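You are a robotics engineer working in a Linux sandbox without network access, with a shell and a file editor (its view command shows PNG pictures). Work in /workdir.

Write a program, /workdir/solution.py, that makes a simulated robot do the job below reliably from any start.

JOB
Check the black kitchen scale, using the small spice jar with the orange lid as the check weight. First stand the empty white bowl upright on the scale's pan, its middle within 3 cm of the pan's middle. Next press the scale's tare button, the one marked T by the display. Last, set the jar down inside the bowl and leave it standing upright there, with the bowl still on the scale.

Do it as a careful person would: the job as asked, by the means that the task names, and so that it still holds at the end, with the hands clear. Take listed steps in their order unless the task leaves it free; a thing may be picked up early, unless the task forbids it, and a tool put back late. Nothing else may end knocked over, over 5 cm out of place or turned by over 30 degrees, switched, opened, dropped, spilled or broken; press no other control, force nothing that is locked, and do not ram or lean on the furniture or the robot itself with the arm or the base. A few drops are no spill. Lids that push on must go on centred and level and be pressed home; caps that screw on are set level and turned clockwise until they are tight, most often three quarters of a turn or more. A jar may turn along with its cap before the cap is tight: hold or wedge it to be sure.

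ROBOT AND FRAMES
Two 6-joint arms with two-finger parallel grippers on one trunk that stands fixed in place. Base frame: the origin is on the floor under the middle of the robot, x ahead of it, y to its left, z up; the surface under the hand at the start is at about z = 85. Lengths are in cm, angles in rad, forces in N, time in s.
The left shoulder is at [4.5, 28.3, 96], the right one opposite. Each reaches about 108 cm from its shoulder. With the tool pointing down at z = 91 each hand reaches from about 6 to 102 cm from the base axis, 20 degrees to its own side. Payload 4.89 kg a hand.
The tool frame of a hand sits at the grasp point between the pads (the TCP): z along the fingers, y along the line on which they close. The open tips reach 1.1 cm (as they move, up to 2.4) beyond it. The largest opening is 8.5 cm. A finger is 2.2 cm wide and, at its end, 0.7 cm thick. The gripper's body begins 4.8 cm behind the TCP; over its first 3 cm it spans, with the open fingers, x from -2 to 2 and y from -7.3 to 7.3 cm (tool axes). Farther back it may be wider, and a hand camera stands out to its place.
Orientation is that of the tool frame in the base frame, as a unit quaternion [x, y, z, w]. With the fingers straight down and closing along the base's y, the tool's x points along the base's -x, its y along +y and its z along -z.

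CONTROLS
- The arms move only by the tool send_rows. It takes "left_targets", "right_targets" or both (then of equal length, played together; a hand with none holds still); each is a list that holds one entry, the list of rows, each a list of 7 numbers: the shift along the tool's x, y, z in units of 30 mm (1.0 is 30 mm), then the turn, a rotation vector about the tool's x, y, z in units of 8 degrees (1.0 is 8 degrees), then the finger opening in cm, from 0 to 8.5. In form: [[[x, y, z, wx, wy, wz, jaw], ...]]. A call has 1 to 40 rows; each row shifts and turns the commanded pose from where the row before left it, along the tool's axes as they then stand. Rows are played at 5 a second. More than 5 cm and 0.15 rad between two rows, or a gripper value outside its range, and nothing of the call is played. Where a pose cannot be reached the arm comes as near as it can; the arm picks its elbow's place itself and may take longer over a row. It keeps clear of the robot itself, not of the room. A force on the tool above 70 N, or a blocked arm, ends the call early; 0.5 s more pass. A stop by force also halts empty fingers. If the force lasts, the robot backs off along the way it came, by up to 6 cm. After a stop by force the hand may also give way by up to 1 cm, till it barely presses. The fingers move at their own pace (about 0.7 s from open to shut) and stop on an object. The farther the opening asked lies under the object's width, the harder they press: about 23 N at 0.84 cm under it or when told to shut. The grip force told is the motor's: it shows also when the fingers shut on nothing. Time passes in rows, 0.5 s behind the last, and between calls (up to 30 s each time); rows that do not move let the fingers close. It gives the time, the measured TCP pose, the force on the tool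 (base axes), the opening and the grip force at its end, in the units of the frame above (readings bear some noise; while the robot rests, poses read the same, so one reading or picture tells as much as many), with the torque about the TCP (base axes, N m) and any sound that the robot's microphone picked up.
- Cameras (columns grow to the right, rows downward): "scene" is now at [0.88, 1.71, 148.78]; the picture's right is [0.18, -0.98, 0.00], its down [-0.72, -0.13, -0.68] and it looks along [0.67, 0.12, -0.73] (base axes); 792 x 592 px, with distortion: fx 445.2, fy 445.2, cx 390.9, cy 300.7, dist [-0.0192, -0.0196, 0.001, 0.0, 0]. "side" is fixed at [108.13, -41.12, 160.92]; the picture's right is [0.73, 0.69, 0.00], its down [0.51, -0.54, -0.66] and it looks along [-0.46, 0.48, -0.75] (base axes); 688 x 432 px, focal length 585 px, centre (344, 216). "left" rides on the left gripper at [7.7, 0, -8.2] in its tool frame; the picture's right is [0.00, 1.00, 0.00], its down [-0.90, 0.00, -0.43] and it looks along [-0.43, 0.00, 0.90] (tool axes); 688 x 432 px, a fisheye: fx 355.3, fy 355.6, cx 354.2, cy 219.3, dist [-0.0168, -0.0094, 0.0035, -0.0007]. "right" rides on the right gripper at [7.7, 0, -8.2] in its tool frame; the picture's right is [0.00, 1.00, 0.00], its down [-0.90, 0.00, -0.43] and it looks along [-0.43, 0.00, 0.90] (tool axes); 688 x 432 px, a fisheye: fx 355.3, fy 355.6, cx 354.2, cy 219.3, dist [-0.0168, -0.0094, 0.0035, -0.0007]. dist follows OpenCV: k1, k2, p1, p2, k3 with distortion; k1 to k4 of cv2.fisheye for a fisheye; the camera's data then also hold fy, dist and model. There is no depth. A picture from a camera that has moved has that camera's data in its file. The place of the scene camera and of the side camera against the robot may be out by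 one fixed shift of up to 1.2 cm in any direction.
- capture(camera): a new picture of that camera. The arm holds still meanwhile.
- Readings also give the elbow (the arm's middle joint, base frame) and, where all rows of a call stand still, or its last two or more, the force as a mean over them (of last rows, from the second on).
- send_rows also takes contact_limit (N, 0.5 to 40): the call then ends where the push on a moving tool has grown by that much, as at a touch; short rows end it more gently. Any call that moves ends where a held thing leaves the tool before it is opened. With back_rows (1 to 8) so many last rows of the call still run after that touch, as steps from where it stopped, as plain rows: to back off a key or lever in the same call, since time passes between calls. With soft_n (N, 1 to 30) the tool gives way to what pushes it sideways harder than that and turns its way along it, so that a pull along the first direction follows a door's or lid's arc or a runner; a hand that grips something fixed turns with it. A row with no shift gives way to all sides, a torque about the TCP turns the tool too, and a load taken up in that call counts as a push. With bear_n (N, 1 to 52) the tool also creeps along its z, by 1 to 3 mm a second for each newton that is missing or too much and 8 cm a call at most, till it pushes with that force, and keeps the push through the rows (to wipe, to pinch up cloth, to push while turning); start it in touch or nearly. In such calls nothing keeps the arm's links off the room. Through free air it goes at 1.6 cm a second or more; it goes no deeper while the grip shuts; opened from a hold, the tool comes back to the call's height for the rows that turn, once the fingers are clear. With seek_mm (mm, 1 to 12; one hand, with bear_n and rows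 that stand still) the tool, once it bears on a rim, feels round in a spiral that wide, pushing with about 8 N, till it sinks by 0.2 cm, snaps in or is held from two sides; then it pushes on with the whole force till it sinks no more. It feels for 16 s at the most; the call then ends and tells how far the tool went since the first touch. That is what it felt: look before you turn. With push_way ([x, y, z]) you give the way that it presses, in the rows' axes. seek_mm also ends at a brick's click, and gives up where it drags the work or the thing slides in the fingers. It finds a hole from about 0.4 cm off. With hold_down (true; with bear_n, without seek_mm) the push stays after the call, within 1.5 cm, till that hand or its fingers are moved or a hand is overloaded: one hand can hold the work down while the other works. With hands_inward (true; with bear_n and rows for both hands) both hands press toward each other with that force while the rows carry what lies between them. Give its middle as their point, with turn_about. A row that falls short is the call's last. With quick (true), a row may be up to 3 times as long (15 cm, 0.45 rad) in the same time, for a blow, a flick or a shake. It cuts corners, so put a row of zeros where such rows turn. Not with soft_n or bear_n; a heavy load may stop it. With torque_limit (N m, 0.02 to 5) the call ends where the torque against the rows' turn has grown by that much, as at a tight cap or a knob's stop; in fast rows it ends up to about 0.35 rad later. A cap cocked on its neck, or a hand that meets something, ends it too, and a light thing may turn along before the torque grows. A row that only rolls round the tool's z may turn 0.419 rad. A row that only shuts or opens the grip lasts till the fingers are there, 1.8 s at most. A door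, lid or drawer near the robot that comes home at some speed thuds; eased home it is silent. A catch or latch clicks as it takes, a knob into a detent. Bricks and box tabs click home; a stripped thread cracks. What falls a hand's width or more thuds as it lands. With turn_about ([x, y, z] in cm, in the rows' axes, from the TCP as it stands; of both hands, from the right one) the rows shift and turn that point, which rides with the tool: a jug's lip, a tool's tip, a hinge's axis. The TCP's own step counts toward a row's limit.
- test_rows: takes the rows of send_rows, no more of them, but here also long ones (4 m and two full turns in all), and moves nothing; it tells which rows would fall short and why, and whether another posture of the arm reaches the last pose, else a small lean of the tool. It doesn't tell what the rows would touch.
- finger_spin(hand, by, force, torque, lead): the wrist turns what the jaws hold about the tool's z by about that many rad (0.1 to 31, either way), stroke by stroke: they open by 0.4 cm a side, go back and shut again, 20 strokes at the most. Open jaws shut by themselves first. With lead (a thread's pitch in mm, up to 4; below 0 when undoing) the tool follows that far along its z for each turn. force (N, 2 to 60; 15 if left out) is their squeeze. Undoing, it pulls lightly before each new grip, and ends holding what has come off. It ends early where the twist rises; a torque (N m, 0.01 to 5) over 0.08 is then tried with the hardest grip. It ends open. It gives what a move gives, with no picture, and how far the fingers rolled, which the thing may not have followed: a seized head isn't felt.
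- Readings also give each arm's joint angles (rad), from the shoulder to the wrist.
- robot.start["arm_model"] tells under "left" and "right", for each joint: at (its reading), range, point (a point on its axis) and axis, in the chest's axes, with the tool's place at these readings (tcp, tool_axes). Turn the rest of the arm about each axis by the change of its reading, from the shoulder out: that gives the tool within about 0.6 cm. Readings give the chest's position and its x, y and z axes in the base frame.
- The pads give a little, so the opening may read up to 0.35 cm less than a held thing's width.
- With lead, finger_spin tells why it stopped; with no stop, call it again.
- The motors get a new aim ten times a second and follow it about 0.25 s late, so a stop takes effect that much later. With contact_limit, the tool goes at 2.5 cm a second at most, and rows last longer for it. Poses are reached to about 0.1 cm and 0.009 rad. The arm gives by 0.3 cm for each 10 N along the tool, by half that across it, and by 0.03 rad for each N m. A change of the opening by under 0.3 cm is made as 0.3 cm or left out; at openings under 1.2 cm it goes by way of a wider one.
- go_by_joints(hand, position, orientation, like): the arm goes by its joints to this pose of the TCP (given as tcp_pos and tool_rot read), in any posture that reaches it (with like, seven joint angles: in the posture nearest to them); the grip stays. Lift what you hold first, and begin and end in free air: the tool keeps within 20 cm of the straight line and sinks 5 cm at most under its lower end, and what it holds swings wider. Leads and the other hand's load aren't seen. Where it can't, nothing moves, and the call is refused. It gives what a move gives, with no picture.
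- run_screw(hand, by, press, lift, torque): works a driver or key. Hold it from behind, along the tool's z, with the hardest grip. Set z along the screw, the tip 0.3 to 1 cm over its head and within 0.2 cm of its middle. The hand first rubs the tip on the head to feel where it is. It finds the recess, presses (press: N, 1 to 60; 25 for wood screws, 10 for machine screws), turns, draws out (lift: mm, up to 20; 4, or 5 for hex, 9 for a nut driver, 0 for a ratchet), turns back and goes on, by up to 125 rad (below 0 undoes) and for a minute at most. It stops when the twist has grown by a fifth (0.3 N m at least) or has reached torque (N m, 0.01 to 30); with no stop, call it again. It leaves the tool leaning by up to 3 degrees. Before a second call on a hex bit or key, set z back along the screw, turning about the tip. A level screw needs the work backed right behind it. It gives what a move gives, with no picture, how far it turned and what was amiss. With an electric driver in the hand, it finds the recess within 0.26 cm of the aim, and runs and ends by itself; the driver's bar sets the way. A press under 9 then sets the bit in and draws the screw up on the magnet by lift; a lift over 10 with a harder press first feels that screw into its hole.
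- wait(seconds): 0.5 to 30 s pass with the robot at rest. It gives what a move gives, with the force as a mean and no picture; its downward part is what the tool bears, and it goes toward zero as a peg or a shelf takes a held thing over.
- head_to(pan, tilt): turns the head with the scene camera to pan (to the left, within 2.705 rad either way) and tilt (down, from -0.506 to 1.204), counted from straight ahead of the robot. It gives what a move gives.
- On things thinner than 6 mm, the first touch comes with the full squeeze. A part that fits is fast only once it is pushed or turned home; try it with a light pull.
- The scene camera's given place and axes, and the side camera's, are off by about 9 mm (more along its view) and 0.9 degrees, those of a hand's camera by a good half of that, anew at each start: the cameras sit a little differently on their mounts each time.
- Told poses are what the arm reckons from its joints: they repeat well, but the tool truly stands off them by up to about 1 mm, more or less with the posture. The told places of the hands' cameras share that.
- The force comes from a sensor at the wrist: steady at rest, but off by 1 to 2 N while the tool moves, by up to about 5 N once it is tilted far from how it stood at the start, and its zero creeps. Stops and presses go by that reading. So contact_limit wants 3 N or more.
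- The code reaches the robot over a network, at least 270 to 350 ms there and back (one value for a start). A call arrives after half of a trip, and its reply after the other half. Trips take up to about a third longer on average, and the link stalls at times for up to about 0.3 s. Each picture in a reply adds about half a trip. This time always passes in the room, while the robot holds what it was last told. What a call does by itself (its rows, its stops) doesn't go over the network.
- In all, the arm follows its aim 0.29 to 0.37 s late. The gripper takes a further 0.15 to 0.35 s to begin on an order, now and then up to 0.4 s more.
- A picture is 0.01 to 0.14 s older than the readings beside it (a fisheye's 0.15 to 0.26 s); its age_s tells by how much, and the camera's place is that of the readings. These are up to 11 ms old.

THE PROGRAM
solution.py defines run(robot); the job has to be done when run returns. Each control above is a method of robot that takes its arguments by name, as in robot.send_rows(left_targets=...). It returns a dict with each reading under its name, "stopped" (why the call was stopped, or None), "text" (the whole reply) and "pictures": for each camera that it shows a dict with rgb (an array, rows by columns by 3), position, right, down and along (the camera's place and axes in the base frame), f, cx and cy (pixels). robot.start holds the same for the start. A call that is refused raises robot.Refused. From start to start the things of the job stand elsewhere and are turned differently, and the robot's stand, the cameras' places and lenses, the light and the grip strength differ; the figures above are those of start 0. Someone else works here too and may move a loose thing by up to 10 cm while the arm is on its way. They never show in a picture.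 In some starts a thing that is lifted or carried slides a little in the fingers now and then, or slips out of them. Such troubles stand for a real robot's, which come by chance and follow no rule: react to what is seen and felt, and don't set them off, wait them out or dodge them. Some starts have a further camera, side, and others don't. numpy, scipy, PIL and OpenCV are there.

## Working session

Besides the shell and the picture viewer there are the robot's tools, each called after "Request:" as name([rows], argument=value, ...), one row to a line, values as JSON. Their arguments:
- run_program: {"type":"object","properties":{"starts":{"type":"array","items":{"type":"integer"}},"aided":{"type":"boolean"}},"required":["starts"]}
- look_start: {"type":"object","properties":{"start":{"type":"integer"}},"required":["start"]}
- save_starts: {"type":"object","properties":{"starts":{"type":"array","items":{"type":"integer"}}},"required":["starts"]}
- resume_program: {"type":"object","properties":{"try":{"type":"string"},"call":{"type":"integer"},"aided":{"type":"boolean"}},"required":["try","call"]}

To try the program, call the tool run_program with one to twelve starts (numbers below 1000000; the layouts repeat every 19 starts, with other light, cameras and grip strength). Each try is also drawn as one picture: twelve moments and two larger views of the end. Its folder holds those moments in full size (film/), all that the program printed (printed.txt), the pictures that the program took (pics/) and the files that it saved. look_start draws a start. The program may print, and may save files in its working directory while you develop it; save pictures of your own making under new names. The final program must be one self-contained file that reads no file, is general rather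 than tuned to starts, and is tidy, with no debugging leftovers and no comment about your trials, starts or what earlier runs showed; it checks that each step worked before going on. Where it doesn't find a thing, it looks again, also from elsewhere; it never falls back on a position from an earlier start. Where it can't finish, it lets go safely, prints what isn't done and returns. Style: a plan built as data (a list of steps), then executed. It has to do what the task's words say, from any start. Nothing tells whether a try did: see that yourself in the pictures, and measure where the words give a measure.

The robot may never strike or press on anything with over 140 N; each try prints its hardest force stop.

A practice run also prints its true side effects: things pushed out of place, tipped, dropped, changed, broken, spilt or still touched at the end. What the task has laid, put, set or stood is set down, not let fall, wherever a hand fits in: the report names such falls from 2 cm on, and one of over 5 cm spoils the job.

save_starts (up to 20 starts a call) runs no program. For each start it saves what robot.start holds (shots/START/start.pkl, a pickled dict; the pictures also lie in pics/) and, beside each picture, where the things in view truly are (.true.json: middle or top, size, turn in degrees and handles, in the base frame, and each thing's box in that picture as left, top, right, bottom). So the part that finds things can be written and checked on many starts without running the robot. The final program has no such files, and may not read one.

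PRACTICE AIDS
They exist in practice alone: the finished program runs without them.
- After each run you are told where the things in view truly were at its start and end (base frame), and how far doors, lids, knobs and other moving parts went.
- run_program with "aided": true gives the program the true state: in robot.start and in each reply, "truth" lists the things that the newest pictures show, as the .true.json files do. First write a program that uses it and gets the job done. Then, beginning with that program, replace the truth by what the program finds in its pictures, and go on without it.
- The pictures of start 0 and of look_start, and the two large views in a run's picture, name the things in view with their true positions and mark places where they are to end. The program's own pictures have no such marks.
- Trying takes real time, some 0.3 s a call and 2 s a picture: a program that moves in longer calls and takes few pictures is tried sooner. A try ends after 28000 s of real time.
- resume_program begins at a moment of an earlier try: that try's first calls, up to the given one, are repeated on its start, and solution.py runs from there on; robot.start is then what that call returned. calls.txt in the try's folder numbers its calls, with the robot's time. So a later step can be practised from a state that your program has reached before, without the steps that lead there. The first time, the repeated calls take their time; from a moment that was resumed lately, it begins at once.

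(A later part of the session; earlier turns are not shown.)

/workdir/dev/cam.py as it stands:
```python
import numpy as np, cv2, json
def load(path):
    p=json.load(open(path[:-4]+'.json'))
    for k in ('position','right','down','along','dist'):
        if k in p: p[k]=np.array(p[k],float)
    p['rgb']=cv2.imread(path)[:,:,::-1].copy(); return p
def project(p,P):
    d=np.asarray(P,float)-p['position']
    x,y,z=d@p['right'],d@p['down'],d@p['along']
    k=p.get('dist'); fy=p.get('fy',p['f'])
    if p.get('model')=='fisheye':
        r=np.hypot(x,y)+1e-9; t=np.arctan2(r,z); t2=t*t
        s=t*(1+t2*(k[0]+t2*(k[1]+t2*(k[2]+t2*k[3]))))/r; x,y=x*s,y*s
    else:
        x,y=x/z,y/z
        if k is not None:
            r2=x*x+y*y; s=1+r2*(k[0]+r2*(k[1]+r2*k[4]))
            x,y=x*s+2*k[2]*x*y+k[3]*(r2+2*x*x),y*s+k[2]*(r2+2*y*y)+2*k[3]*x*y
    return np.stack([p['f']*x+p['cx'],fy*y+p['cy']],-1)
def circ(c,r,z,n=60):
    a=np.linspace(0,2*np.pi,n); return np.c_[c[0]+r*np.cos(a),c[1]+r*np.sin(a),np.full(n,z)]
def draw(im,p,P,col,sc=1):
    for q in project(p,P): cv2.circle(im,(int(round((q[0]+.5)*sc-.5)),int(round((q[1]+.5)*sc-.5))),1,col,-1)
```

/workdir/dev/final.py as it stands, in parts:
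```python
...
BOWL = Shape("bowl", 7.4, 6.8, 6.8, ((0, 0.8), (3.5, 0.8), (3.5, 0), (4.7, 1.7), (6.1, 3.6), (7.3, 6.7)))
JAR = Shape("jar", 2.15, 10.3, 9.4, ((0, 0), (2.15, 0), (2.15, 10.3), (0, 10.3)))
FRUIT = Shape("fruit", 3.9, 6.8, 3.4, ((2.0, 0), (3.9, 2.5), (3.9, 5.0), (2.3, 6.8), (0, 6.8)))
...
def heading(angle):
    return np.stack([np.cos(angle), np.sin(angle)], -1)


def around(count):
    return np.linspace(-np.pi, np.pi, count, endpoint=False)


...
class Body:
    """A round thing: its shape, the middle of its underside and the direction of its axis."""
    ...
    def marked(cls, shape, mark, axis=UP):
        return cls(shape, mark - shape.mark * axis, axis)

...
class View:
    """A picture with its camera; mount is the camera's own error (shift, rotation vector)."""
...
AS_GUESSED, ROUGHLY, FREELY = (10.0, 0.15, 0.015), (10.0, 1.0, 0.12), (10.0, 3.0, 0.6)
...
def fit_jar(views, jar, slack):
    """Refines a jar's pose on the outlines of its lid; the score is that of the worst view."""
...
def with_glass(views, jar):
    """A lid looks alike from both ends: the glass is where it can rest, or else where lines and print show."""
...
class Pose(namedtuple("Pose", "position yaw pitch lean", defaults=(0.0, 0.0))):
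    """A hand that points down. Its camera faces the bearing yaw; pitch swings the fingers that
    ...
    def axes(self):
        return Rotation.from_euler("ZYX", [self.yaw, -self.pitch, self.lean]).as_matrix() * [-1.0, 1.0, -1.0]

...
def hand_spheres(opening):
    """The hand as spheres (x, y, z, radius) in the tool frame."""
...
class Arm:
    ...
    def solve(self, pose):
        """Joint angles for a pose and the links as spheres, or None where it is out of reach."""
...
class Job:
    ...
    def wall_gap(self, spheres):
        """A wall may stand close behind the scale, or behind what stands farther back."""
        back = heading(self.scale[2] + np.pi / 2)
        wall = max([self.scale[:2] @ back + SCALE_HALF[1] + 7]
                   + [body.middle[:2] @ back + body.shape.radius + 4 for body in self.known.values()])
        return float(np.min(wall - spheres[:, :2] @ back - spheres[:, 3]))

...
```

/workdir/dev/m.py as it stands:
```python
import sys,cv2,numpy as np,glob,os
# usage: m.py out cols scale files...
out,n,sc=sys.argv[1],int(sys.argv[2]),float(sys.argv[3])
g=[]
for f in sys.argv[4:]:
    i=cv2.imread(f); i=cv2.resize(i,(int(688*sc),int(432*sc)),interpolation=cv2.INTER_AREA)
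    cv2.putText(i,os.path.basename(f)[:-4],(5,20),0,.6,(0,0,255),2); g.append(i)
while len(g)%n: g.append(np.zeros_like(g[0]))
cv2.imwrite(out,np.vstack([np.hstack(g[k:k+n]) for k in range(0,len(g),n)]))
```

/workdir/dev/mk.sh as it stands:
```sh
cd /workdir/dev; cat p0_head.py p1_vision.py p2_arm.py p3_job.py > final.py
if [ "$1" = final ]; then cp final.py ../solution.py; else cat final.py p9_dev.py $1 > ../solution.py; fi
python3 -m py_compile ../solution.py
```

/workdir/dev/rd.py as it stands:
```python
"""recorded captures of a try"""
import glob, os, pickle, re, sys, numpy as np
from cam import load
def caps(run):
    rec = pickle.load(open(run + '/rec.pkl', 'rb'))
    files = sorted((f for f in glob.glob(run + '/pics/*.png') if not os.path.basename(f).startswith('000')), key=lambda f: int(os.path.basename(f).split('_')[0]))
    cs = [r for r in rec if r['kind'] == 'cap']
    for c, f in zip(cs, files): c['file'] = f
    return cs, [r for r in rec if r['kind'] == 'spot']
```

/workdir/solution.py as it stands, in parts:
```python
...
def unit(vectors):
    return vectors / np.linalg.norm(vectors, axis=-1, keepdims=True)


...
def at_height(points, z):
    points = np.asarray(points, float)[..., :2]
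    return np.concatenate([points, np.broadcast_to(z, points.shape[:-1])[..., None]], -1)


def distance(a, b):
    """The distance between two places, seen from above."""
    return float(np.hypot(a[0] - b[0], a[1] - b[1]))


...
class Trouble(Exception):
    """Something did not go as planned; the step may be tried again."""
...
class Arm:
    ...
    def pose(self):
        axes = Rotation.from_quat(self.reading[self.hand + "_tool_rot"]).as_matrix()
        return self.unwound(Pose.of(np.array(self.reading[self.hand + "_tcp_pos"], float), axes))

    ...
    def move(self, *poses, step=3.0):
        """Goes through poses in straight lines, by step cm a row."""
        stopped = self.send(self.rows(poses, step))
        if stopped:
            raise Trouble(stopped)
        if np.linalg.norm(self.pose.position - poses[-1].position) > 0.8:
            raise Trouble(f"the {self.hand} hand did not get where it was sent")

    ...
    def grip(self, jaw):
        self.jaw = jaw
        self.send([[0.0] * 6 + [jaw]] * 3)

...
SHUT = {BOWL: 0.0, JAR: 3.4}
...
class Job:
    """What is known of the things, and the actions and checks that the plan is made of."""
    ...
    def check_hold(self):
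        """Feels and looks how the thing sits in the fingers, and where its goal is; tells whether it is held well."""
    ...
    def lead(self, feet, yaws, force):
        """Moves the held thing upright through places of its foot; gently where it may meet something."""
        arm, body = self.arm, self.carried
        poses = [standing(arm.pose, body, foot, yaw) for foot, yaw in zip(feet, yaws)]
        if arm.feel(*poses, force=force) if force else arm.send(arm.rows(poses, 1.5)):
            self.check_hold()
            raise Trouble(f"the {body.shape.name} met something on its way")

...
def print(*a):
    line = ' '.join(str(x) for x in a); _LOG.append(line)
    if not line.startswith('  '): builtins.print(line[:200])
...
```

```bash
cd /workdir/dev; cat > x_drop.py <<'E'

# ---- practice-only: let a thing go on purpose, to exercise the recovery
_SC = %s
_carry = Job.carry
def _drop(self, goal, yaw, fussy=True):
    rng = np.random.default_rng(int(abs(sum(self.robot.start['left_tcp_pos']) * 1000 + self.robot.start['pictures']['scene']['f'] * 1000)))
    name, shape, dist, z, tilt = _SC[rng.integers(len(_SC))]
    if not getattr(self, '_dropped', False) and self.held.shape.name == shape:
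        self._dropped = True
        arm, body = self.arm, self.carried
        dist, z = rng.uniform(*dist), rng.uniform(*z)
        d = unit(at_height(body.foot - goal, 0.0))
        foot = at_height(goal + d * min(dist, distance(goal, body.foot)), z)
        self.lead([at_height(body.foot, z), foot], [arm.pose.yaw] * 2, None)
        a = rng.uniform(*tilt) * rng.choice([-1, 1])
        if a: arm.move(arm.pose._replace(pitch=arm.pose.pitch + a))
        print('DROP', name, 'dist %%.1f z %%.1f tilt %%.2f' %% (dist, z, a))
        arm.grip(arm.opening + (1.0 if shape == 'jar' else 2.0)); arm.grip(SHUT[body.shape])
        if not self.check_hold(): raise Trouble('slid')
    return _carry(self, goal, yaw, fussy)
Job.carry = _drop
E
cat > mkd.sh <<'E'
cd /workdir/dev; python3 -c "import sys; open('x_tmp.py','w').write(open('x_drop.py').read() % sys.argv[1])" "$1"; sh mk.sh x_tmp.py
E
sh mkd.sh "[('beside','jar',(11,12),(95,97),(0.0,0.1)),('rim','jar',(4,9),(97,97.1),(0,0)),('inside','jar',(0,3),(96,97),(0.0,0.1))]"; tail -22 ../solution.py | head -5
```

```text
        open('trace.txt', 'w').write('\n'.join(_LOG) + '\n'); pickle.dump(_REC, open('rec.pkl', 'wb'))

# ---- practice-only: let a thing go on purpose, to exercise the recovery
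_SC = [('beside','jar',(11,12),(95,97),(0.0,0.1)),('rim','jar',(4,9),(97,97.1),(0,0)),('inside','jar',(0,3),(96,97),(0.0,0.1))]
_carry = Job.carry
```

Request:
run_program(starts=[39,40,41,42,43,44], aided=true)

```text
start 39: the program ran to its end; ended at 278 s after 119 calls; force stops 0; side effects: spice jar tipped; spice jar was dropped, not set down; spice jar was let fall 9 cm into its place; picture: runs/011_start39/film.png
truly, at the start (base frame, cm): cereal bowl middle [73.5, -10.9, 88.4], turned 128.0 degrees; kitchen scale pan top [84.2, 16.3, 86.8], turned -45.0 degrees; kitchen scale tare button middle [80.8, 5.1, 86.9], slid to -0.0 (shut 0.0, open 0.2); spice jar middle [56.0, 15.8, 90.0], turned 138.0 degrees; cereal bowl top [73.5, -10.9, 85.8], turned 128.0 degrees; lid middle [56.0, 15.8, 94.4], turned 138.0 degrees; apple middle [75.9, 36.3, 88.3], turned -135.0 degrees; kitchen scale middle [82.9, 15.1, 85.9], turned -45.0 degrees
truly, at the end (base frame, cm): cereal bowl middle [84.5, 16.5, 90.2], turned 128.0 degrees; kitchen scale pan top [84.2, 16.3, 86.8], turned -45.0 degrees; kitchen scale tare button middle [80.8, 5.1, 86.9], slid to -0.0 (shut 0.0, open 0.2); spice jar middle [88.4, 17.2, 92.6], turned 146.0 degrees; cereal bowl top [84.5, 16.5, 87.6], turned 128.0 degrees
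truly, parts that move: kitchen scale tare button slides from 0 (shut) to 2 (open) mm: -0 at the start, -0 to 1.1 on the way, -0 at the end
DROP inside dist 2.4 z 96.3 tilt -0.01
stand the jar in the bowl: the jar slipped out of the fingers
stand the jar in the bowl: there is no room or reach to carry the jar
stand the jar in the bowl: stopped in row 8 (left hand): the arm was blocked (forearm on something outside); the commanded pose is now the measured one
stand the jar in the bowl: stopped in row 8 (left hand): the arm was blocked (forearm on something outside); the commanded pose is now the measured one
stand the jar in the bowl: stopped in row 8 (left hand): the arm was blocked (forearm on something outside); the commanded pose is now the measured one
stand the jar in the bowl: there is no room or reach to carry the jar
stand the jar in the bowl: stopped in row 8 (left hand): the arm was blocked (forearm on something outside); the commanded pose is now the measured one
stand the jar in the bowl: there is no room or reach to carry the jar
stand the jar in the bowl: there is no room or reach to carry the jar
stand the jar in the bowl: stopped in row 7 (left hand): the arm was blocked; the commanded pose is now the measured one
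Not done: stand the jar in the bowl, and what follows it.

start 40: the program ran to its end; ended at 249 s after 117 calls; force stops 0; side effects: spice jar tipped; spice jar was dropped, not set down; spice jar was let fall 9 cm into its place; picture: runs/011_start40/film.png
truly, at the start (base frame, cm): cereal bowl middle [72.6, 47.0, 88.4], turned 98.0 degrees; kitchen scale pan top [53.0, 48.3, 86.8], turned 0.0 degrees; kitchen scale tare button middle [58.5, 37.9, 86.9], slid to -0.0 (shut 0.0, open 0.2); spice jar middle [34.0, 42.1, 90.0], turned -96.0 degrees; lid middle [34.0, 42.1, 94.4], turned -96.0 degrees; apple middle [33.0, 56.5, 88.3], turned -90.0 degrees; kitchen scale middle [53.0, 46.5, 85.9], turned 0.0 degrees
truly, at the end (base frame, cm): cereal bowl middle [53.5, 49.2, 90.2], turned 99.0 degrees; kitchen scale pan top [53.0, 48.3, 86.8], turned 0.0 degrees; kitchen scale tare button middle [58.5, 37.9, 86.9], slid to -0.0 (shut 0.0, open 0.2); spice jar middle [55.7, 52.0, 92.4], turned -87.0 degrees; cereal bowl top [53.5, 49.2, 87.6], turned 99.0 degrees; lid middle [57.8, 54.3, 95.6], turned -87.0 degrees; apple middle [33.0, 56.5, 88.3], turned -90.0 degrees; kitchen scale middle [53.0, 46.5, 85.9], turned 0.0 degrees
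truly, parts that move: kitchen scale tare button slides from 0 (shut) to 2 (open) mm: -0 at the start, -0 to 1.1 on the way, -0 at the end; top drawer slides from 0 (shut) to 475 (open) mm: 0 at the start, 0 to 0 on the way, 0 at the end
DROP inside dist 1.1 z 97.0 tilt 0.08
stand the jar in the bowl: the jar slipped out of the fingers
stand the jar in the bowl: the jar is not where it was
stand the jar in the bowl: there is no room or reach to carry the jar
stand the jar in the bowl: there is no room or reach to carry the jar
stand the jar in the bowl: there is no room or reach to carry the jar
stand the jar in the bowl: there is no room or reach to carry the jar
stand the jar in the bowl: there is no room or reach to carry the jar
stand the jar in the bowl: there is no room or reach to carry the jar
stand the jar in the bowl: there is no room or reach to carry the jar
stand the jar in the bowl: there is no room or reach to carry the jar
Not done: stand the jar in the bowl, and what follows it.

start 41: the program ran to its end; ended at 254 s after 118 calls; force stops 0; side effects: spice jar tipped; spice jar was dropped, not set down; picture: runs/011_start41/film.png
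truly, at the start (base frame, cm): cereal bowl middle [69.9, -10.0, 88.4], turned -143.0 degrees; kitchen scale pan top [80.5, 12.6, 86.8], turned -45.0 degrees; kitchen scale tare button middle [77.0, 1.3, 86.9], slid to -0.0 (shut 0.0, open 0.2); spice jar middle [57.5, 24.8, 90.0], turned 148.0 degrees; cereal bowl top [69.9, -10.0, 85.8], turned -143.0 degrees; lid middle [57.5, 24.8, 94.4], turned 148.0 degrees; apple middle [72.1, 32.5, 88.3], turned -135.0 degrees; kitchen scale middle [79.2, 11.3, 85.9], turned -45.0 degrees
truly, at the end (base frame, cm): cereal bowl middle [80.3, 13.2, 90.2], turned -141.0 degrees; kitchen scale pan top [80.5, 12.6, 86.8], turned -45.0 degrees; kitchen scale tare button middle [77.0, 1.3, 86.9], slid to -0.0 (shut 0.0, open 0.2); spice jar middle [74.4, 27.1, 87.1], turned -55.0 degrees; cereal bowl top [80.3, 13.2, 87.6], turned -141.0 degrees; apple middle [72.0, 32.7, 88.3], turned -134.0 degrees
truly, parts that move: kitchen scale tare button slides from 0 (shut) to 2 (open) mm: -0 at the start, -0 to 1.3 on the way, -0 at the end
DROP beside dist 11.8 z 95.0 tilt 0.05
stand the jar in the bowl: the jar slipped out of the fingers
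solution.py:756: UserWarning: Gimbal lock detected. Setting third angle to zero since it is not possible to uniquely determine all angles.
  poses = [(pose.moved(body.frame, np.zeros(3), body.foot), against) for pose, against in own]
stand the jar in the bowl: there is no room or reach to carry the jar
stand the jar in the bowl: there is no room or reach to carry the jar
stand the jar in the bowl: there is no room or reach to carry the jar
stand the jar in the bowl: there is no room or reach to carry the jar
stand the jar in the bowl: there is no room or reach to carry the jar
stand the jar in the bowl: there is no room or reach to carry the jar
stand the jar in the bowl: there is no room or reach to carry the jar
stand the jar in the bowl: there is no room or reach to carry the jar
stand the jar in the bowl: there is no room or reach to carry the jar
Not done: stand the jar in the bowl, and what follows it.

start 42: the program ran to its end; ended at 265 s after 105 calls; force stops 0; side effects: none; picture: runs/011_start42/film.png
truly, at the start (base frame, cm): cereal bowl middle [73.0, -6.9, 88.4], turned -54.0 degrees; kitchen scale pan top [85.8, 18.0, 86.8], turned -45.0 degrees; kitchen scale tare button middle [82.4, 6.7, 86.9], slid to -0.0 (shut 0.0, open 0.2); spice jar middle [72.9, 28.5, 90.0], turned 19.0 degrees; cereal bowl top [73.0, -6.9, 85.8], turned -54.0 degrees; lid middle [72.9, 28.5, 94.4], turned 19.0 degrees; apple middle [77.5, 37.9, 88.3], turned -135.0 degrees
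truly, at the end (base frame, cm): cereal bowl middle [86.3, 18.1, 90.2], turned -56.0 degrees; kitchen scale pan top [85.8, 18.0, 86.8], turned -45.0 degrees; kitchen scale tare button middle [82.4, 6.7, 86.9], slid to -0.0 (shut 0.0, open 0.2); spice jar middle [86.4, 17.8, 92.6], turned -70.0 degrees; cereal bowl top [86.3, 18.1, 87.6], turned -56.0 degrees
truly, parts that move: kitchen scale tare button slides from 0 (shut) to 2 (open) mm: -0 at the start, -0 to 1.6 on the way, -0 at the end
stand the bowl on the pan: the bowl has been moved
DROP beside dist 11.1 z 95.2 tilt 0.09
stand the jar in the bowl: the jar slipped out of the fingers
solution.py:756: UserWarning: Gimbal lock detected. Setting third angle to zero since it is not possible to uniquely determine all angles.
  poses = [(pose.moved(body.frame, np.zeros(3), body.foot), against) for pose, against in own]
Done.

start 43: the program ran to its end; ended at 279 s after 124 calls; force stops 0; side effects: spice jar tipped; spice jar was dropped, not set down; spice jar was let fall 9 cm into its place; picture: runs/011_start43/film.png
truly, at the start (base frame, cm): cereal bowl middle [89.4, -5.9, 88.4], turned -24.0 degrees; kitchen scale pan top [77.5, 9.6, 86.8], turned -45.0 degrees; kitchen scale tare button middle [74.0, -1.6, 86.9], slid to -0.0 (shut 0.0, open 0.2); spice jar middle [58.7, -3.1, 90.0], turned -171.0 degrees; cereal bowl top [89.4, -5.9, 85.8], turned -24.0 degrees; apple middle [69.2, 29.6, 88.3], turned -135.0 degrees; lid middle [58.7, -3.1, 94.4], turned -171.0 degrees; kitchen scale middle [76.2, 8.3, 85.9], turned -45.0 degrees; side plate middle [95.5, -46.0, 92.0], turned -135.0 degrees
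truly, at the end (base frame, cm): cereal bowl middle [78.1, 10.0, 90.2], turned -29.0 degrees; kitchen scale pan top [77.5, 9.6, 86.8], turned -45.0 degrees; kitchen scale tare button middle [74.0, -1.6, 86.9], slid to -0.0 (shut 0.0, open 0.2); spice jar middle [81.2, 11.7, 92.4], turned -169.0 degrees; cereal bowl top [78.1, 10.0, 87.6], turned -29.0 degrees; apple middle [69.2, 29.6, 88.3], turned -135.0 degrees
truly, parts that move: kitchen scale tare button slides from 0 (shut) to 2 (open) mm: -0 at the start, -0 to 1.1 on the way, -0 at the end; top drawer slides from 0 (shut) to 475 (open) mm: 0 at the start, 0 to 0 on the way, 0 at the end
DROP inside dist 1.9 z 96.8 tilt 0.06
stand the jar in the bowl: the jar slipped out of the fingers
stand the jar in the bowl: there is no room or reach to carry the jar
stand the jar in the bowl: the jar is not where it was
stand the jar in the bowl: there is no room or reach to carry the jar
stand the jar in the bowl: there is no room or reach to carry the jar
stand the jar in the bowl: there is no room or reach to carry the jar
stand the jar in the bowl: there is no room or reach to carry the jar
stand the jar in the bowl: there is no room or reach to carry the jar
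stand the jar in the bowl: there is no room or reach to carry the jar
stand the jar in the bowl: there is no room or reach to carry the jar
Not done: stand the jar in the bowl, and what follows it.

start 44: the program ran to its end; ended at 231 s after 109 calls; force stops 0; side effects: none; picture: runs/011_start44/film.png
truly, at the start (base frame, cm): cereal bowl middle [75.7, -23.3, 88.4], turned -135.0 degrees; kitchen scale pan top [69.9, -3.7, 86.8], turned -45.0 degrees; kitchen scale tare button middle [66.4, -14.9, 86.9], slid to -0.0 (shut 0.0, open 0.2); spice jar middle [43.8, 3.3, 90.0], turned -7.0 degrees; cereal bowl top [75.7, -23.3, 85.8], turned -135.0 degrees; lid middle [43.8, 3.3, 94.4], turned -7.0 degrees; apple middle [61.5, 16.3, 88.3], turned -135.0 degrees; side plate middle [91.9, -49.5, 92.0], turned -135.0 degrees; kitchen scale middle [68.6, -4.9, 85.9], turned -45.0 degrees
truly, at the end (base frame, cm): cereal bowl middle [69.9, -4.1, 90.2], turned -122.0 degrees; kitchen scale pan top [69.9, -3.7, 86.8], turned -45.0 degrees; kitchen scale tare button middle [66.4, -14.9, 86.9], slid to -0.0 (shut 0.0, open 0.2); spice jar middle [69.9, -4.2, 92.6], turned -6.0 degrees; cereal bowl top [69.9, -4.1, 87.6], turned -122.0 degrees; apple middle [61.5, 16.3, 88.3], turned -135.0 degrees
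truly, parts that move: kitchen scale tare button slides from 0 (shut) to 2 (open) mm: -0 at the start, -0 to 1 on the way, -0 at the end; top drawer slides from 0 (shut) to 475 (open) mm: 0 at the start, 0 to 0 on the way, 0 at the end
DROP rim dist 6.8 z 97.1 tilt -0.00
slid: jar by [-0. -0.  3.], tilt now 0
stand the jar in the bowl: slid
Done.
```

```bash
cd /workdir; for s in 39 40 43 41; do echo == $s; n=$(grep -n "^DROP" runs/011_start$s/trace.txt | head -1 | cut -d: -f1); sed -n "$((n+4)),\$p" runs/011_start$s/trace.txt | grep -v "bowl mid" | cut -c1-140 | head -$([ $s = 39 ] && echo 42 || echo 24); done
```

```text
== 39
  #64 t157.1 l n3 cl [81.96, 16.28, 103.2] F [-0.2, 0.1, -0.3] op 6.16 0.0  
  #65 t160.2 l n10 cl [79.03, 14.61, 109.97] F [-1.1, 0.0, -0.7] op 8.52 0.1  
  #66 cap left c[84.5, 16.5, 90.2]/0 s[88.4, 17.2, 92.6]/37
  #67 t164.3 l n12 cl [80.11, 20.35, 110.01] F [0.0, -0.2, -0.7] op 8.52 0.1  
  #68 cap left c[84.5, 16.5, 90.2]/0 s[88.4, 17.2, 92.6]/37
  #69 t168.2 l n12 cl [78.91, 15.05, 118.63] F [-1.2, 0.1, -0.5] op 8.52 0.0  
  #70 cap left c[84.5, 16.5, 90.2]/0 s[88.4, 17.2, 92.6]/37
    spot_jar mid [90.4 17.6 92.6] tilt 0 score 0.60 err 2.05
    spot_jar mid [87.9 17.4 93.1] tilt 70 score 0.87 err 0.80
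  #71 t171.6 l n8 cl [88.62, 18.91, 107.71] F [-1.0, -0.4, -0.8] op 8.52 0.0  
  #72 cap left c[84.5, 16.5, 90.2]/0 s[88.4, 17.2, 92.6]/37
    fit_jar mid [86.8 17.4 94.8] tilt 76 score 0.70 err 2.84
stand the jar in the bowl: there is no room or reach to carry the jar
  #73 t174.9 l n3 cl [88.62, 18.9, 107.71] F [-1.2, -0.3, -1.1] op 8.52 0.1  
  #74 t177.6 l n8 cl [87.75, 16.5, 108.9] F [-1.2, 0.4, -0.6] op 8.52 0.1  
  #75 cap left c[84.5, 16.5, 90.2]/0 s[88.4, 17.2, 92.6]/37
    spot_jar mid [90.5 17.5 92.5] tilt 0 score 0.60 err 2.11
    spot_jar mid [87.8 17.3 93.1] tilt 72 score 0.80 err 0.88
  #76 t181.0 l n8 cl [88.51, 18.91, 107.62] F [-0.2, -0.1, -0.9] op 8.52 0.1  
  #77 cap left c[84.5, 16.5, 90.2]/0 s[88.4, 17.2, 92.6]/37
    fit_jar mid [86.8 17.2 95. ] tilt 79 score 0.74 err 2.94
    plan carry the jar left [87.62 17.29 95.15 -3.02 -0.01 -0.  ] [63.84  3.7  85.  ] -1.97 costs [41.2, 999.0]
  #78 t186.4 l n28 cl [88.11, 18.22, 107.1] F [-0.6, -0.3, -0.5] op 6.04 0.1  stopped in row 8 (left hand): the arm was blocked (forearm on 
stand the jar in the bowl: stopped in row 8 (left hand): the arm was blocked (forearm on something outside); the commanded pose is now the m
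  #79 t188.4 l n3 cl [88.12, 18.21, 107.11] F [-0.1, -0.1, -0.6] op 8.52 0.0  
  #80 t192.0 l n13 cl [87.9, 16.57, 108.72] F [-1.0, 0.1, -0.5] op 8.52 0.1  
  #81 cap left c[84.5, 16.5, 90.2]/0 s[88.4, 17.2, 92.6]/37
    spot_jar mid [90.5 17.5 92.5] tilt 0 score 0.60 err 2.13
    spot_jar mid [87.7 17.2 93.3] tilt 73 score 0.81 err 1.06
  #82 t195.2 l n8 cl [88.48, 18.9, 107.59] F [-0.2, -0.1, -0.3] op 8.52 0.0  
  #83 cap left c[84.5, 16.5, 90.2]/0 s[88.4, 17.2, 92.6]/37
    fit_jar mid [86.9 17.  94.9] tilt 79 score 0.63 err 2.79
    plan carry the jar left [87.7  17.14 95.02 -2.97 -0.02  0.  ] [60.65  8.57 85.  ] -1.92 costs [39.7, 999.0]
  #84 t200.5 l n27 cl [88.12, 18.12, 107.09] F [0.3, 0.2, -1.4] op 6.04 0.0  stopped in row 8 (left hand): the arm was blocked (forearm on s
stand the jar in the bowl: stopped in row 8 (left hand): the arm was blocked (forearm on something outside); the commanded pose is now the m
  #85 t202.6 l n3 cl [88.12, 18.14, 107.01] F [0.0, -0.1, -0.8] op 8.52 0.0  
  #86 t206.3 l n13 cl [87.98, 16.57, 108.62] F [-1.0, -0.6, -0.6] op 8.52 0.0  
  #87 cap left c[84.5, 16.5, 90.2]/0 s[88.4, 17.2, 92.6]/37
    spot_jar mid [90.7 17.6 92.1] tilt 0 score 0.58 err 2.40
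    spot_jar mid [87.7 17.3 93.3] tilt 72 score 0.79 err 1.05
  #88 t209.6 l n8 cl [88.39, 18.94, 107.69] F [-0.8, -0.7, 0.0] op 8.52 0.1  
  #89 cap left c[84.5, 16.5, 90.2]/0 s[88.4, 17.2, 92.6]/37
== 40
  #60 t141.4 l n3 cl [52.12, 48.02, 104.02] F [-0.4, -1.4, -0.4] op 6.13 0.0  
  #61 t144.5 l n7 cl [49.59, 43.82, 109.91] F [-0.5, -1.0, -0.6] op 8.51 0.2  
  #62 cap left c[53.1, 48.5, 90.2]/0 s[55.3, 51.3, 92.4]/44
  #63 t148.9 l n14 cl [43.87, 50.21, 108.18] F [1.2, -0.2, -0.5] op 8.51 0.0  
  #64 cap left c[53.1, 48.5, 90.2]/0 s[55.3, 51.3, 92.4]/44
  #65 t153.4 l n14 cl [49.65, 45.27, 119.48] F [-0.5, -0.8, -0.7] op 8.51 0.1  
  #66 cap left c[53.1, 48.5, 90.2]/0 s[55.3, 51.3, 92.4]/44
    spot_jar mid [56.9 52.7 92.5] tilt 0 score 0.58 err 2.12
    spot_jar mid [55.2 51.  93. ] tilt 69 score 0.95 err 0.73
  #67 t157.2 l n10 cl [51.68, 51.85, 106.41] F [-0.6, -0.8, -0.6] op 8.51 0.0  
  #68 cap left c[53.1, 48.5, 90.2]/0 s[55.3, 51.3, 92.4]/44
    fit_jar mid [55.5 51.2 92.6] tilt 44 score 0.90 err 0.20
    plan carry the jar left [55.39 51.16 92.5   0.81  0.04  0.  ] [53.23 48.34 87.6 ] 0.81 costs [28.1, 999.0]
  #69 t161.5 l n10 cl [55.2, 50.98, 101.53] F [0.5, -0.2, 0.3] op 6.05 0.0  
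  #70 cap left c[53.1, 48.5, 90.2]/0 s[55.3, 51.3, 92.4]/44
    spot_jar mid [55.4 51.3 92.6] tilt 44 score 0.97 err 0.17
  #71 t165.1 l n10 cl4.0 [55.16, 51.06, 97.04] F [0.3, -0.3, 0.2] op 6.05 0.0  
  #72 cap left c[53.1, 48.5, 90.2]/0 s[55.3, 51.3, 92.4]/44
    spot_jar mid [55.6 51.4 92.5] tilt 44 score 0.97 err 0.21
  #73 t168.8 l n10 cl4.0 [55.59, 51.34, 92.49] F [0.2, -1.5, 1.8] op 6.05 0.0  
  #74 cap left c[53.0, 48.6, 90.3]/1 s[55.4, 51.3, 92.4]/45
    spot_jar mid [59.8 42.3 92.6] tilt 44 score 0.36 err 10.08
stand the jar in the bowl: the jar is not where it was
  #75 t171.3 l n3 cl [55.55, 51.33, 92.45] F [-0.6, -0.8, -0.4] op 8.48 0.1  
== 43
  #67 t159.7 r n3 cl [75.99, 8.53, 103.96] F [-1.0, -0.8, 1.1] op 6.08 0.0  
  #68 t162.6 r n7 cl [74.24, 4.99, 110.01] F [-0.5, -0.5, 0.1] op 8.53 0.1  
  #69 cap right c[77.6, 9.9, 90.2]/0 s[80.7, 11.6, 92.4]/44
  #70 t166.7 r n12 cl [71.91, 10.59, 109.95] F [-0.4, -0.8, 0.8] op 8.53 0.0  
  #71 cap right c[77.6, 9.9, 90.2]/0 s[80.7, 11.6, 92.4]/44
  #72 t171.1 r n14 cl [72.13, 3.1, 118.27] F [-0.7, -0.8, 0.0] op 8.53 0.1  
  #73 cap right c[77.6, 9.9, 90.2]/0 s[80.7, 11.6, 92.4]/44
    spot_jar mid [83.9 14.  90.1] tilt 0 score 0.56 err 4.70
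    spot_jar mid [81.1 11.8 92.1] tilt 58 score 0.89 err 0.47
  #74 t175.3 r n12 cl [77.39, 14.92, 106.21] F [-1.1, -1.6, 1.5] op 8.53 0.0  
  #75 cap right c[77.6, 9.9, 90.2]/0 s[80.7, 11.6, 92.4]/44
    fit_jar mid [80.8 11.6 92.4] tilt 43 score 0.90 err 0.13
stand the jar in the bowl: there is no room or reach to carry the jar
  #76 t177.7 r n3 cl [77.39, 14.93, 106.22] F [-1.2, -1.3, 1.6] op 8.53 0.0  
  #77 t181.2 r n12 cl [79.51, 7.79, 107.38] F [-1.1, -0.8, 0.3] op 8.53 0.1  
  #78 cap right c[77.6, 9.9, 90.2]/0 s[80.7, 11.6, 92.4]/44
    spot_jar mid [83.2 13.1 91.6] tilt 0 score 0.55 err 3.04
    spot_jar mid [80.8 11.6 92.6] tilt 55 score 0.88 err 0.15
  #79 t185.4 r n12 cl [77.12, 14.6, 106.92] F [-0.9, -1.3, 1.6] op 8.53 0.0  
  #80 cap right c[77.6, 9.9, 90.2]/0 s[80.7, 11.6, 92.4]/44
    fit_jar mid [80.7 11.6 92.6] tilt 45 score 0.91 err 0.13
    plan carry the jar right [80.6  11.55 92.46  0.56  0.22  0.  ] [87.08 -1.27 85.  ] 1.09 costs [23.0, 26.2]
  #81 t191.1 r n11 cl [78.95, 10.56, 101.26] F [-0.3, -0.5, 0.4] op 6.04 0.0  
  #82 cap right c[77.6, 9.9, 90.2]/0 s[80.7, 11.6, 92.4]/44
== 41
  #67 t160.2 r n3 cl [69.53, 18.45, 101.98] F [-0.3, 0.5, 0.1] op 6.12 0.2  
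  #68 t162.5 r n6 cl [67.46, 17.27, 108.59] F [-0.4, 0.2, -0.1] op 6.12 0.1  
  #69 t165.6 r n7 cl [77.14, 8.38, 109.95] F [0.2, 0.6, 0.2] op 8.52 0.0  
  #70 cap right c[80.3, 13.2, 90.2]/0 s[74.4, 27.1, 87.1]/90
  #71 t168.9 r n8 cl [74.91, 11.17, 109.87] F [-0.1, 0.2, 0.0] op 8.52 0.0  
  #72 cap right c[80.3, 13.2, 90.2]/0 s[74.4, 27.1, 87.1]/90
  #73 t172.7 r n11 cl [66.8, 12.7, 116.2] F [0.2, 1.2, 0.3] op 8.52 0.1  
  #74 cap right c[80.3, 13.2, 90.2]/0 s[74.4, 27.1, 87.1]/90
    spot_jar mid [69.6 25.8 93.3] tilt 0 score 0.39 err 7.82
    spot_jar mid [75.3 27.6 86. ] tilt 84 score 0.86 err 1.49
  #75 t176.3 r n9 cl [72.68, 27.31, 103.54] F [-0.5, 0.7, 0.5] op 8.52 0.1  
  #76 cap right c[80.3, 13.2, 90.2]/0 s[74.4, 27.1, 87.1]/90
    fit_jar mid [75.  27.1 86.4] tilt 81 score 0.59 err 0.92
stand the jar in the bowl: there is no room or reach to carry the jar
  #77 t178.6 r n3 cl [72.69, 27.32, 103.56] F [-0.5, 0.5, 0.5] op 8.52 0.0  
  #78 t181.3 r n8 cl [75.53, 24.05, 103.49] F [0.0, 1.6, 0.4] op 8.52 0.1  
  #79 cap right c[80.3, 13.2, 90.2]/0 s[74.4, 27.1, 87.1]/90
    spot_jar mid [71.8 27.2 90.9] tilt 0 score 0.32 err 4.46
    spot_jar mid [74.7 27.1 86.9] tilt 87 score 0.77 err 0.33
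  #80 t184.7 r n8 cl [72.27, 26.73, 103.55] F [-0.3, 0.4, 0.4] op 8.52 0.1  
  #81 cap right c[80.3, 13.2, 90.2]/0 s[74.4, 27.1, 87.1]/90
    fit_jar mid [74.7 27.2 86.7] tilt 85 score 0.66 err 0.46
stand the jar in the bowl: there is no room or reach to carry the jar
  #82 t187.1 r n3 cl [72.28, 26.72, 103.55] F [-0.4, 0.6, 0.6] op 8.52 0.1  
```

View /workdir/runs/011_start39/film.png

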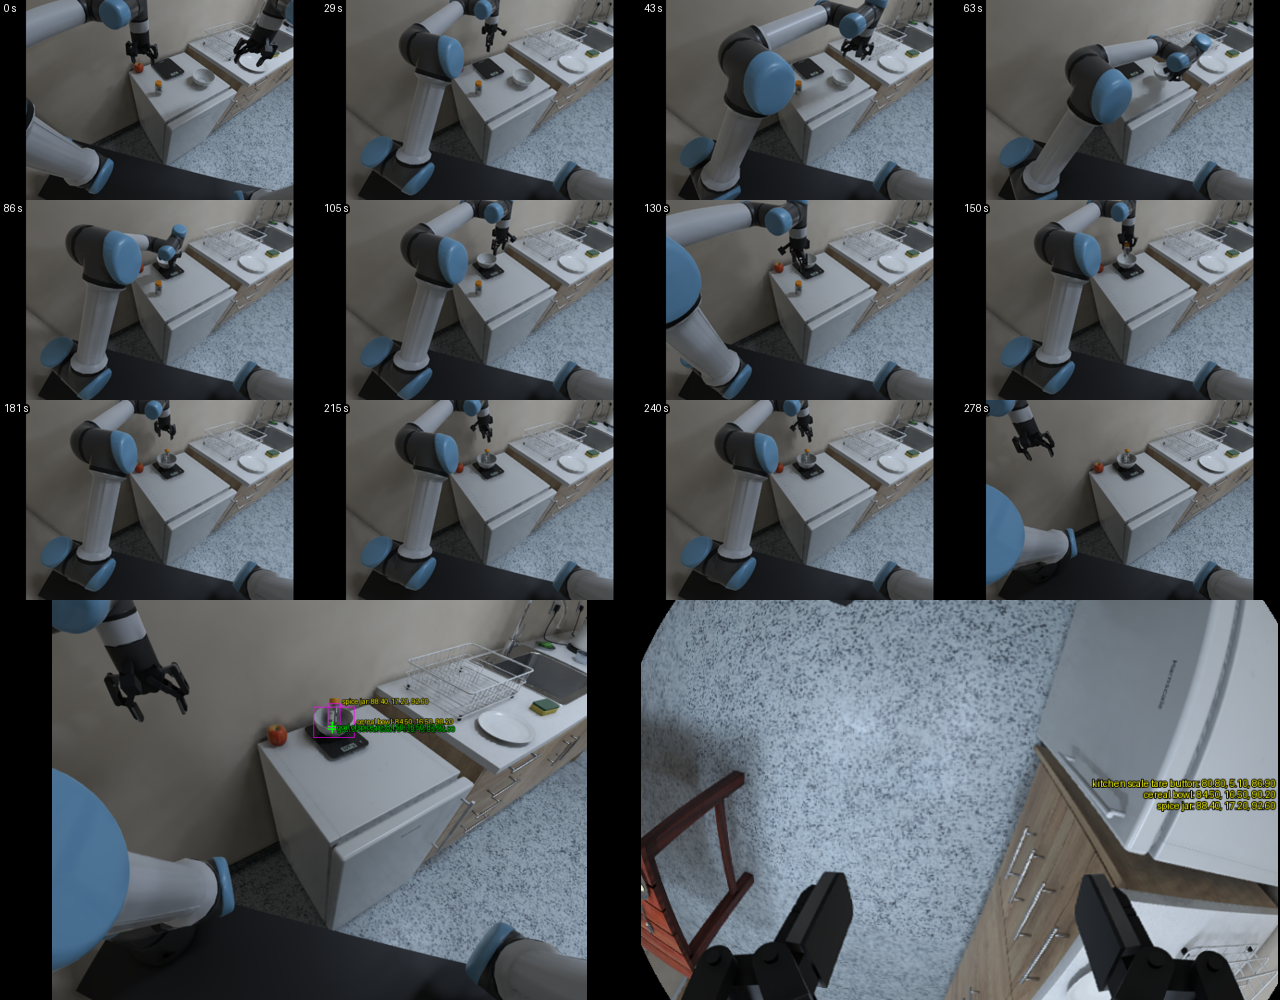

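```bash
cd /workdir/dev; cat > t11.py <<'E'
import pickle, glob, numpy as np, sys, os
from final import *
from rd import caps
class R: pass
def job(n):
    r=R(); r.start=pickle.load(open('../shots/%d/start.pkl'%(n%19),'rb')); r.capture=lambda camera: r.start
    return Job(r)
def gaps(J,arm,pose):
    s=arm.solve(pose)
    if s is None: return None
    back=heading(J.scale[2]+np.pi/2)
    hand=hand_spheres(8.5); hand[:,:3]=pose.position+hand[:,:3]@pose.axes.T
    w=J.scale[:2]@back+18
    return np.round(w-s[1][:,:2]@back-s[1][:,3],1), round(float(np.min(w-hand[:,:2]@back-hand[:,3])),1), np.round(s[1][:,2]), round(J.wall_gap(np.vstack([hand,s[1]])),1)
if __name__=='__main__':
  J=job(39); cs=caps('../runs/011_start39')[0]
  for c in cs:
    if c['n'] in (77,81):
        J.scale=c['scale']; J.known={s:Body(s,*c['known'][s.name]) for s in (BOWL,JAR,FRUIT) if s.name in c['known']}
        p=Pose(*c['pose']['left']); print(c['n'],p,gaps(J,J.arms[0],p), J.known.keys().__len__())
  for pitch in (0.25,0.15,0.0): print(gaps(J,J.arms[0],Pose(np.array([88.11,18.22,107.1]),-1.2,pitch)))
  for run in sorted(glob.glob('../runs/0[01][019]_start*')):
    if not os.path.exists(run+'/rec.pkl') or run[-12:].startswith('001'): continue
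    n=int(run.split('start')[1]); J=job(n); m=[]
    for c in caps(run)[0]:
        if c['scale'] is None or c['cam'] not in ('left','right'): continue
        J.scale=c['scale']; J.known={s:Body(s,*c['known'][s.name]) for s in (BOWL,JAR,FRUIT) if s.name in c['known']}
        g=gaps(J,J.arms[c['cam']=='right'],Pose(*c['pose'][c['cam']]))
        if g: m.append((g[3],min(g[0].min(),g[1]),c['n']))
    print(run[-11:], min(m), end=' | ')
E
python3 t11.py; grep -n -A3 "#78\|^78" ../runs/011_start39/calls.txt | cut -c1-400 | head
```

```text
77 Pose(position=array([ 88.51,  18.91, 107.62]), yaw=np.float64(-0.2734411176181399), pitch=np.float64(0.24844856643453683), lean=np.float64(0.0038383566501761224)) (array([27. , 17.4,  3.3, 13.8]), 5.4, array([126., 128., 129., 129.]), 3.3) 3
81 Pose(position=array([ 87.9 ,  16.57, 108.72]), yaw=np.float64(0.3807523148790306), pitch=np.float64(0.24524557520182455), lean=np.float64(0.001730185823806768)) (array([27.8, 19.5,  6.7, 17.8]), 8.6, array([124., 127., 130., 130.]), 6.7) 3
(array([24.4, 14.2, -0.5,  9.6]), 4.5, array([124., 127., 129., 129.]), -0.5)
(array([23.8, 14.2,  0.1, 10.4]), 4.8, array([121., 126., 130., 130.]), 0.1)
None
009_start26 (8.7, 8.7, 86) | 009_start27 (8.4, 8.4, 62) | 009_start28 (8.2, 8.2, 64) | 009_start29 (8.4, 8.4, 73) | 009_start30 (8.3, 8.3, 133) | 009_start31 (5.2, np.float64(5.2), 83) | 009_start32 (3.0, np.float64(3.0), 96) | 009_start33 (1.5, np.float64(1.5), 13) | 009_start34 (7.7, 7.7, 84) | 009_start35 (2.2, np.float64(2.2), 13) | 009_start36 (4.1, np.float64(4.1), 64) | 009_start37 (1.7, np.float64(-4.4), 163) | 010_start37 (4.6, np.float64(4.6), 7) | 010_start38 (4.6, np.float64(4.6), 7) | 011_start39 (3.2, np.float64(3.2), 72) | 011_start40 (-0.5, np.float64(-0.5), 74) | 011_start41 (6.7, np.float64(4.9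), 7) | 011_start42 (6.2, np.float64(6.2), 104) | 011_start43 (4.5, np.float64(4.5), 7) | 011_start44 (1.3, np.float64(1.3), 7) | 78:78 186.4 s send_rows
79-79 188.4 s send_rows
80-80 192.0 s send_rows
81-81 192.3 s capture
```

```bash
cd /workdir/dev; cat > t12.py <<'E'
import sys, time, numpy as np
from final import *
from rd import *
from cam import *
def tilted(tilt, way): return at_height(np.sin(tilt)*way, np.cos(tilt))
for run, pairs in (('011_start39',[(70,72),(75,77),(81,83)]),('011_start41',[(74,76),(79,81)]),('011_start40',[(66,68)]),('011_start43',[(73,75)])):
    cs={c['n']:c for c in caps('../runs/'+run)[0]}
    for a,b in pairs:
        V=[View(load(cs[n]['file']), cs[n]['mount'][cs[n]['cam']]) for n in (a,b)]
        j=Body(JAR,*cs[b]['known']['jar']); t=cs[b]['truth']['spice jar']
        t0=time.time()
        F=[fit_jar(V,j,FREELY)]+[fit_jar(V,Body.marked(JAR,j.mark,tilted(tl,w)),FREELY) for tl in (0.6,1.4) for w in heading(around(6))]
        print(run,a,'truth',t['centre'],t['tilt'],'base %.1f'%np.linalg.norm(V[0].position-V[1].position),'%.1fs'%(time.time()-t0))
        out=[]
        for f in sorted(F,key=lambda f:-f.score):
            if f.pose is None: continue
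            p=with_glass(V,f.pose); s='%.2f tilt %.0f err %.1f'%(f.score,np.degrees(p.tilt),np.linalg.norm(p.foot+5*p.axis-t['centre']))
            if s not in out: out.append(s)
        print('   ',out[:5])
E
python3 t12.py; python3 m.py a.png 2 1 $(python3 -c "
from rd import *
for r,ns in (('011_start39',(70,72)),('011_start41',(74,76))):
  cs={c['n']:c for c in caps('../runs/'+r)[0]}
  print(*[cs[n]['file'] for n in ns])")
```

```text
011_start39 70 truth [88.4, 17.2, 92.6] 37 base 16.9 0.4s
    ['0.88 tilt 36 err 0.1', '0.77 tilt 77 err 3.0', '0.76 tilt 78 err 3.2', '0.70 tilt 76 err 2.8', '0.61 tilt 36 err 4.0']
011_start39 75 truth [88.4, 17.2, 92.6] 37 base 8.1 0.4s
    ['0.93 tilt 37 err 0.2', '0.78 tilt 79 err 3.0', '0.74 tilt 79 err 3.0', '0.74 tilt 79 err 2.9', '0.70 tilt 79 err 3.0']
011_start39 81 truth [88.4, 17.2, 92.6] 37 base 8.1 0.4s
    ['0.95 tilt 37 err 0.3', '0.78 tilt 80 err 3.0', '0.77 tilt 79 err 3.0', '0.68 tilt 80 err 3.0', '0.63 tilt 79 err 2.8']
011_start41 74 truth [74.4, 27.1, 87.1] 90 base 23.3 0.5s
    ['0.59 tilt 82 err 0.9', '0.59 tilt 81 err 0.9', '0.58 tilt 83 err 0.9', '0.57 tilt 83 err 0.8', '0.56 tilt 18 err 5.5']
011_start41 79 truth [74.4, 27.1, 87.1] 90 base 11.6 0.4s
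    ['0.66 tilt 85 err 0.5', '0.63 tilt 84 err 0.5', '0.58 tilt 14 err 5.4', '0.56 tilt 14 err 5.4', '0.55 tilt 38 err 8.0']
011_start40 66 truth [55.3, 51.3, 92.4] 44 base 19.2 0.4s
    ['0.90 tilt 44 err 0.2', '0.85 tilt 45 err 0.2', '0.84 tilt 46 err 0.3', '0.53 tilt 44 err 5.8', '0.50 tilt 36 err 5.7']
011_start43 73 truth [80.7, 11.6, 92.4] 44 base 25.4 0.5s
    ['0.90 tilt 43 err 0.1', '0.89 tilt 48 err 0.4', '0.55 tilt 46 err 5.8', '0.46 tilt 48 err 5.9', '0.19 tilt 95 err 5.7']
```

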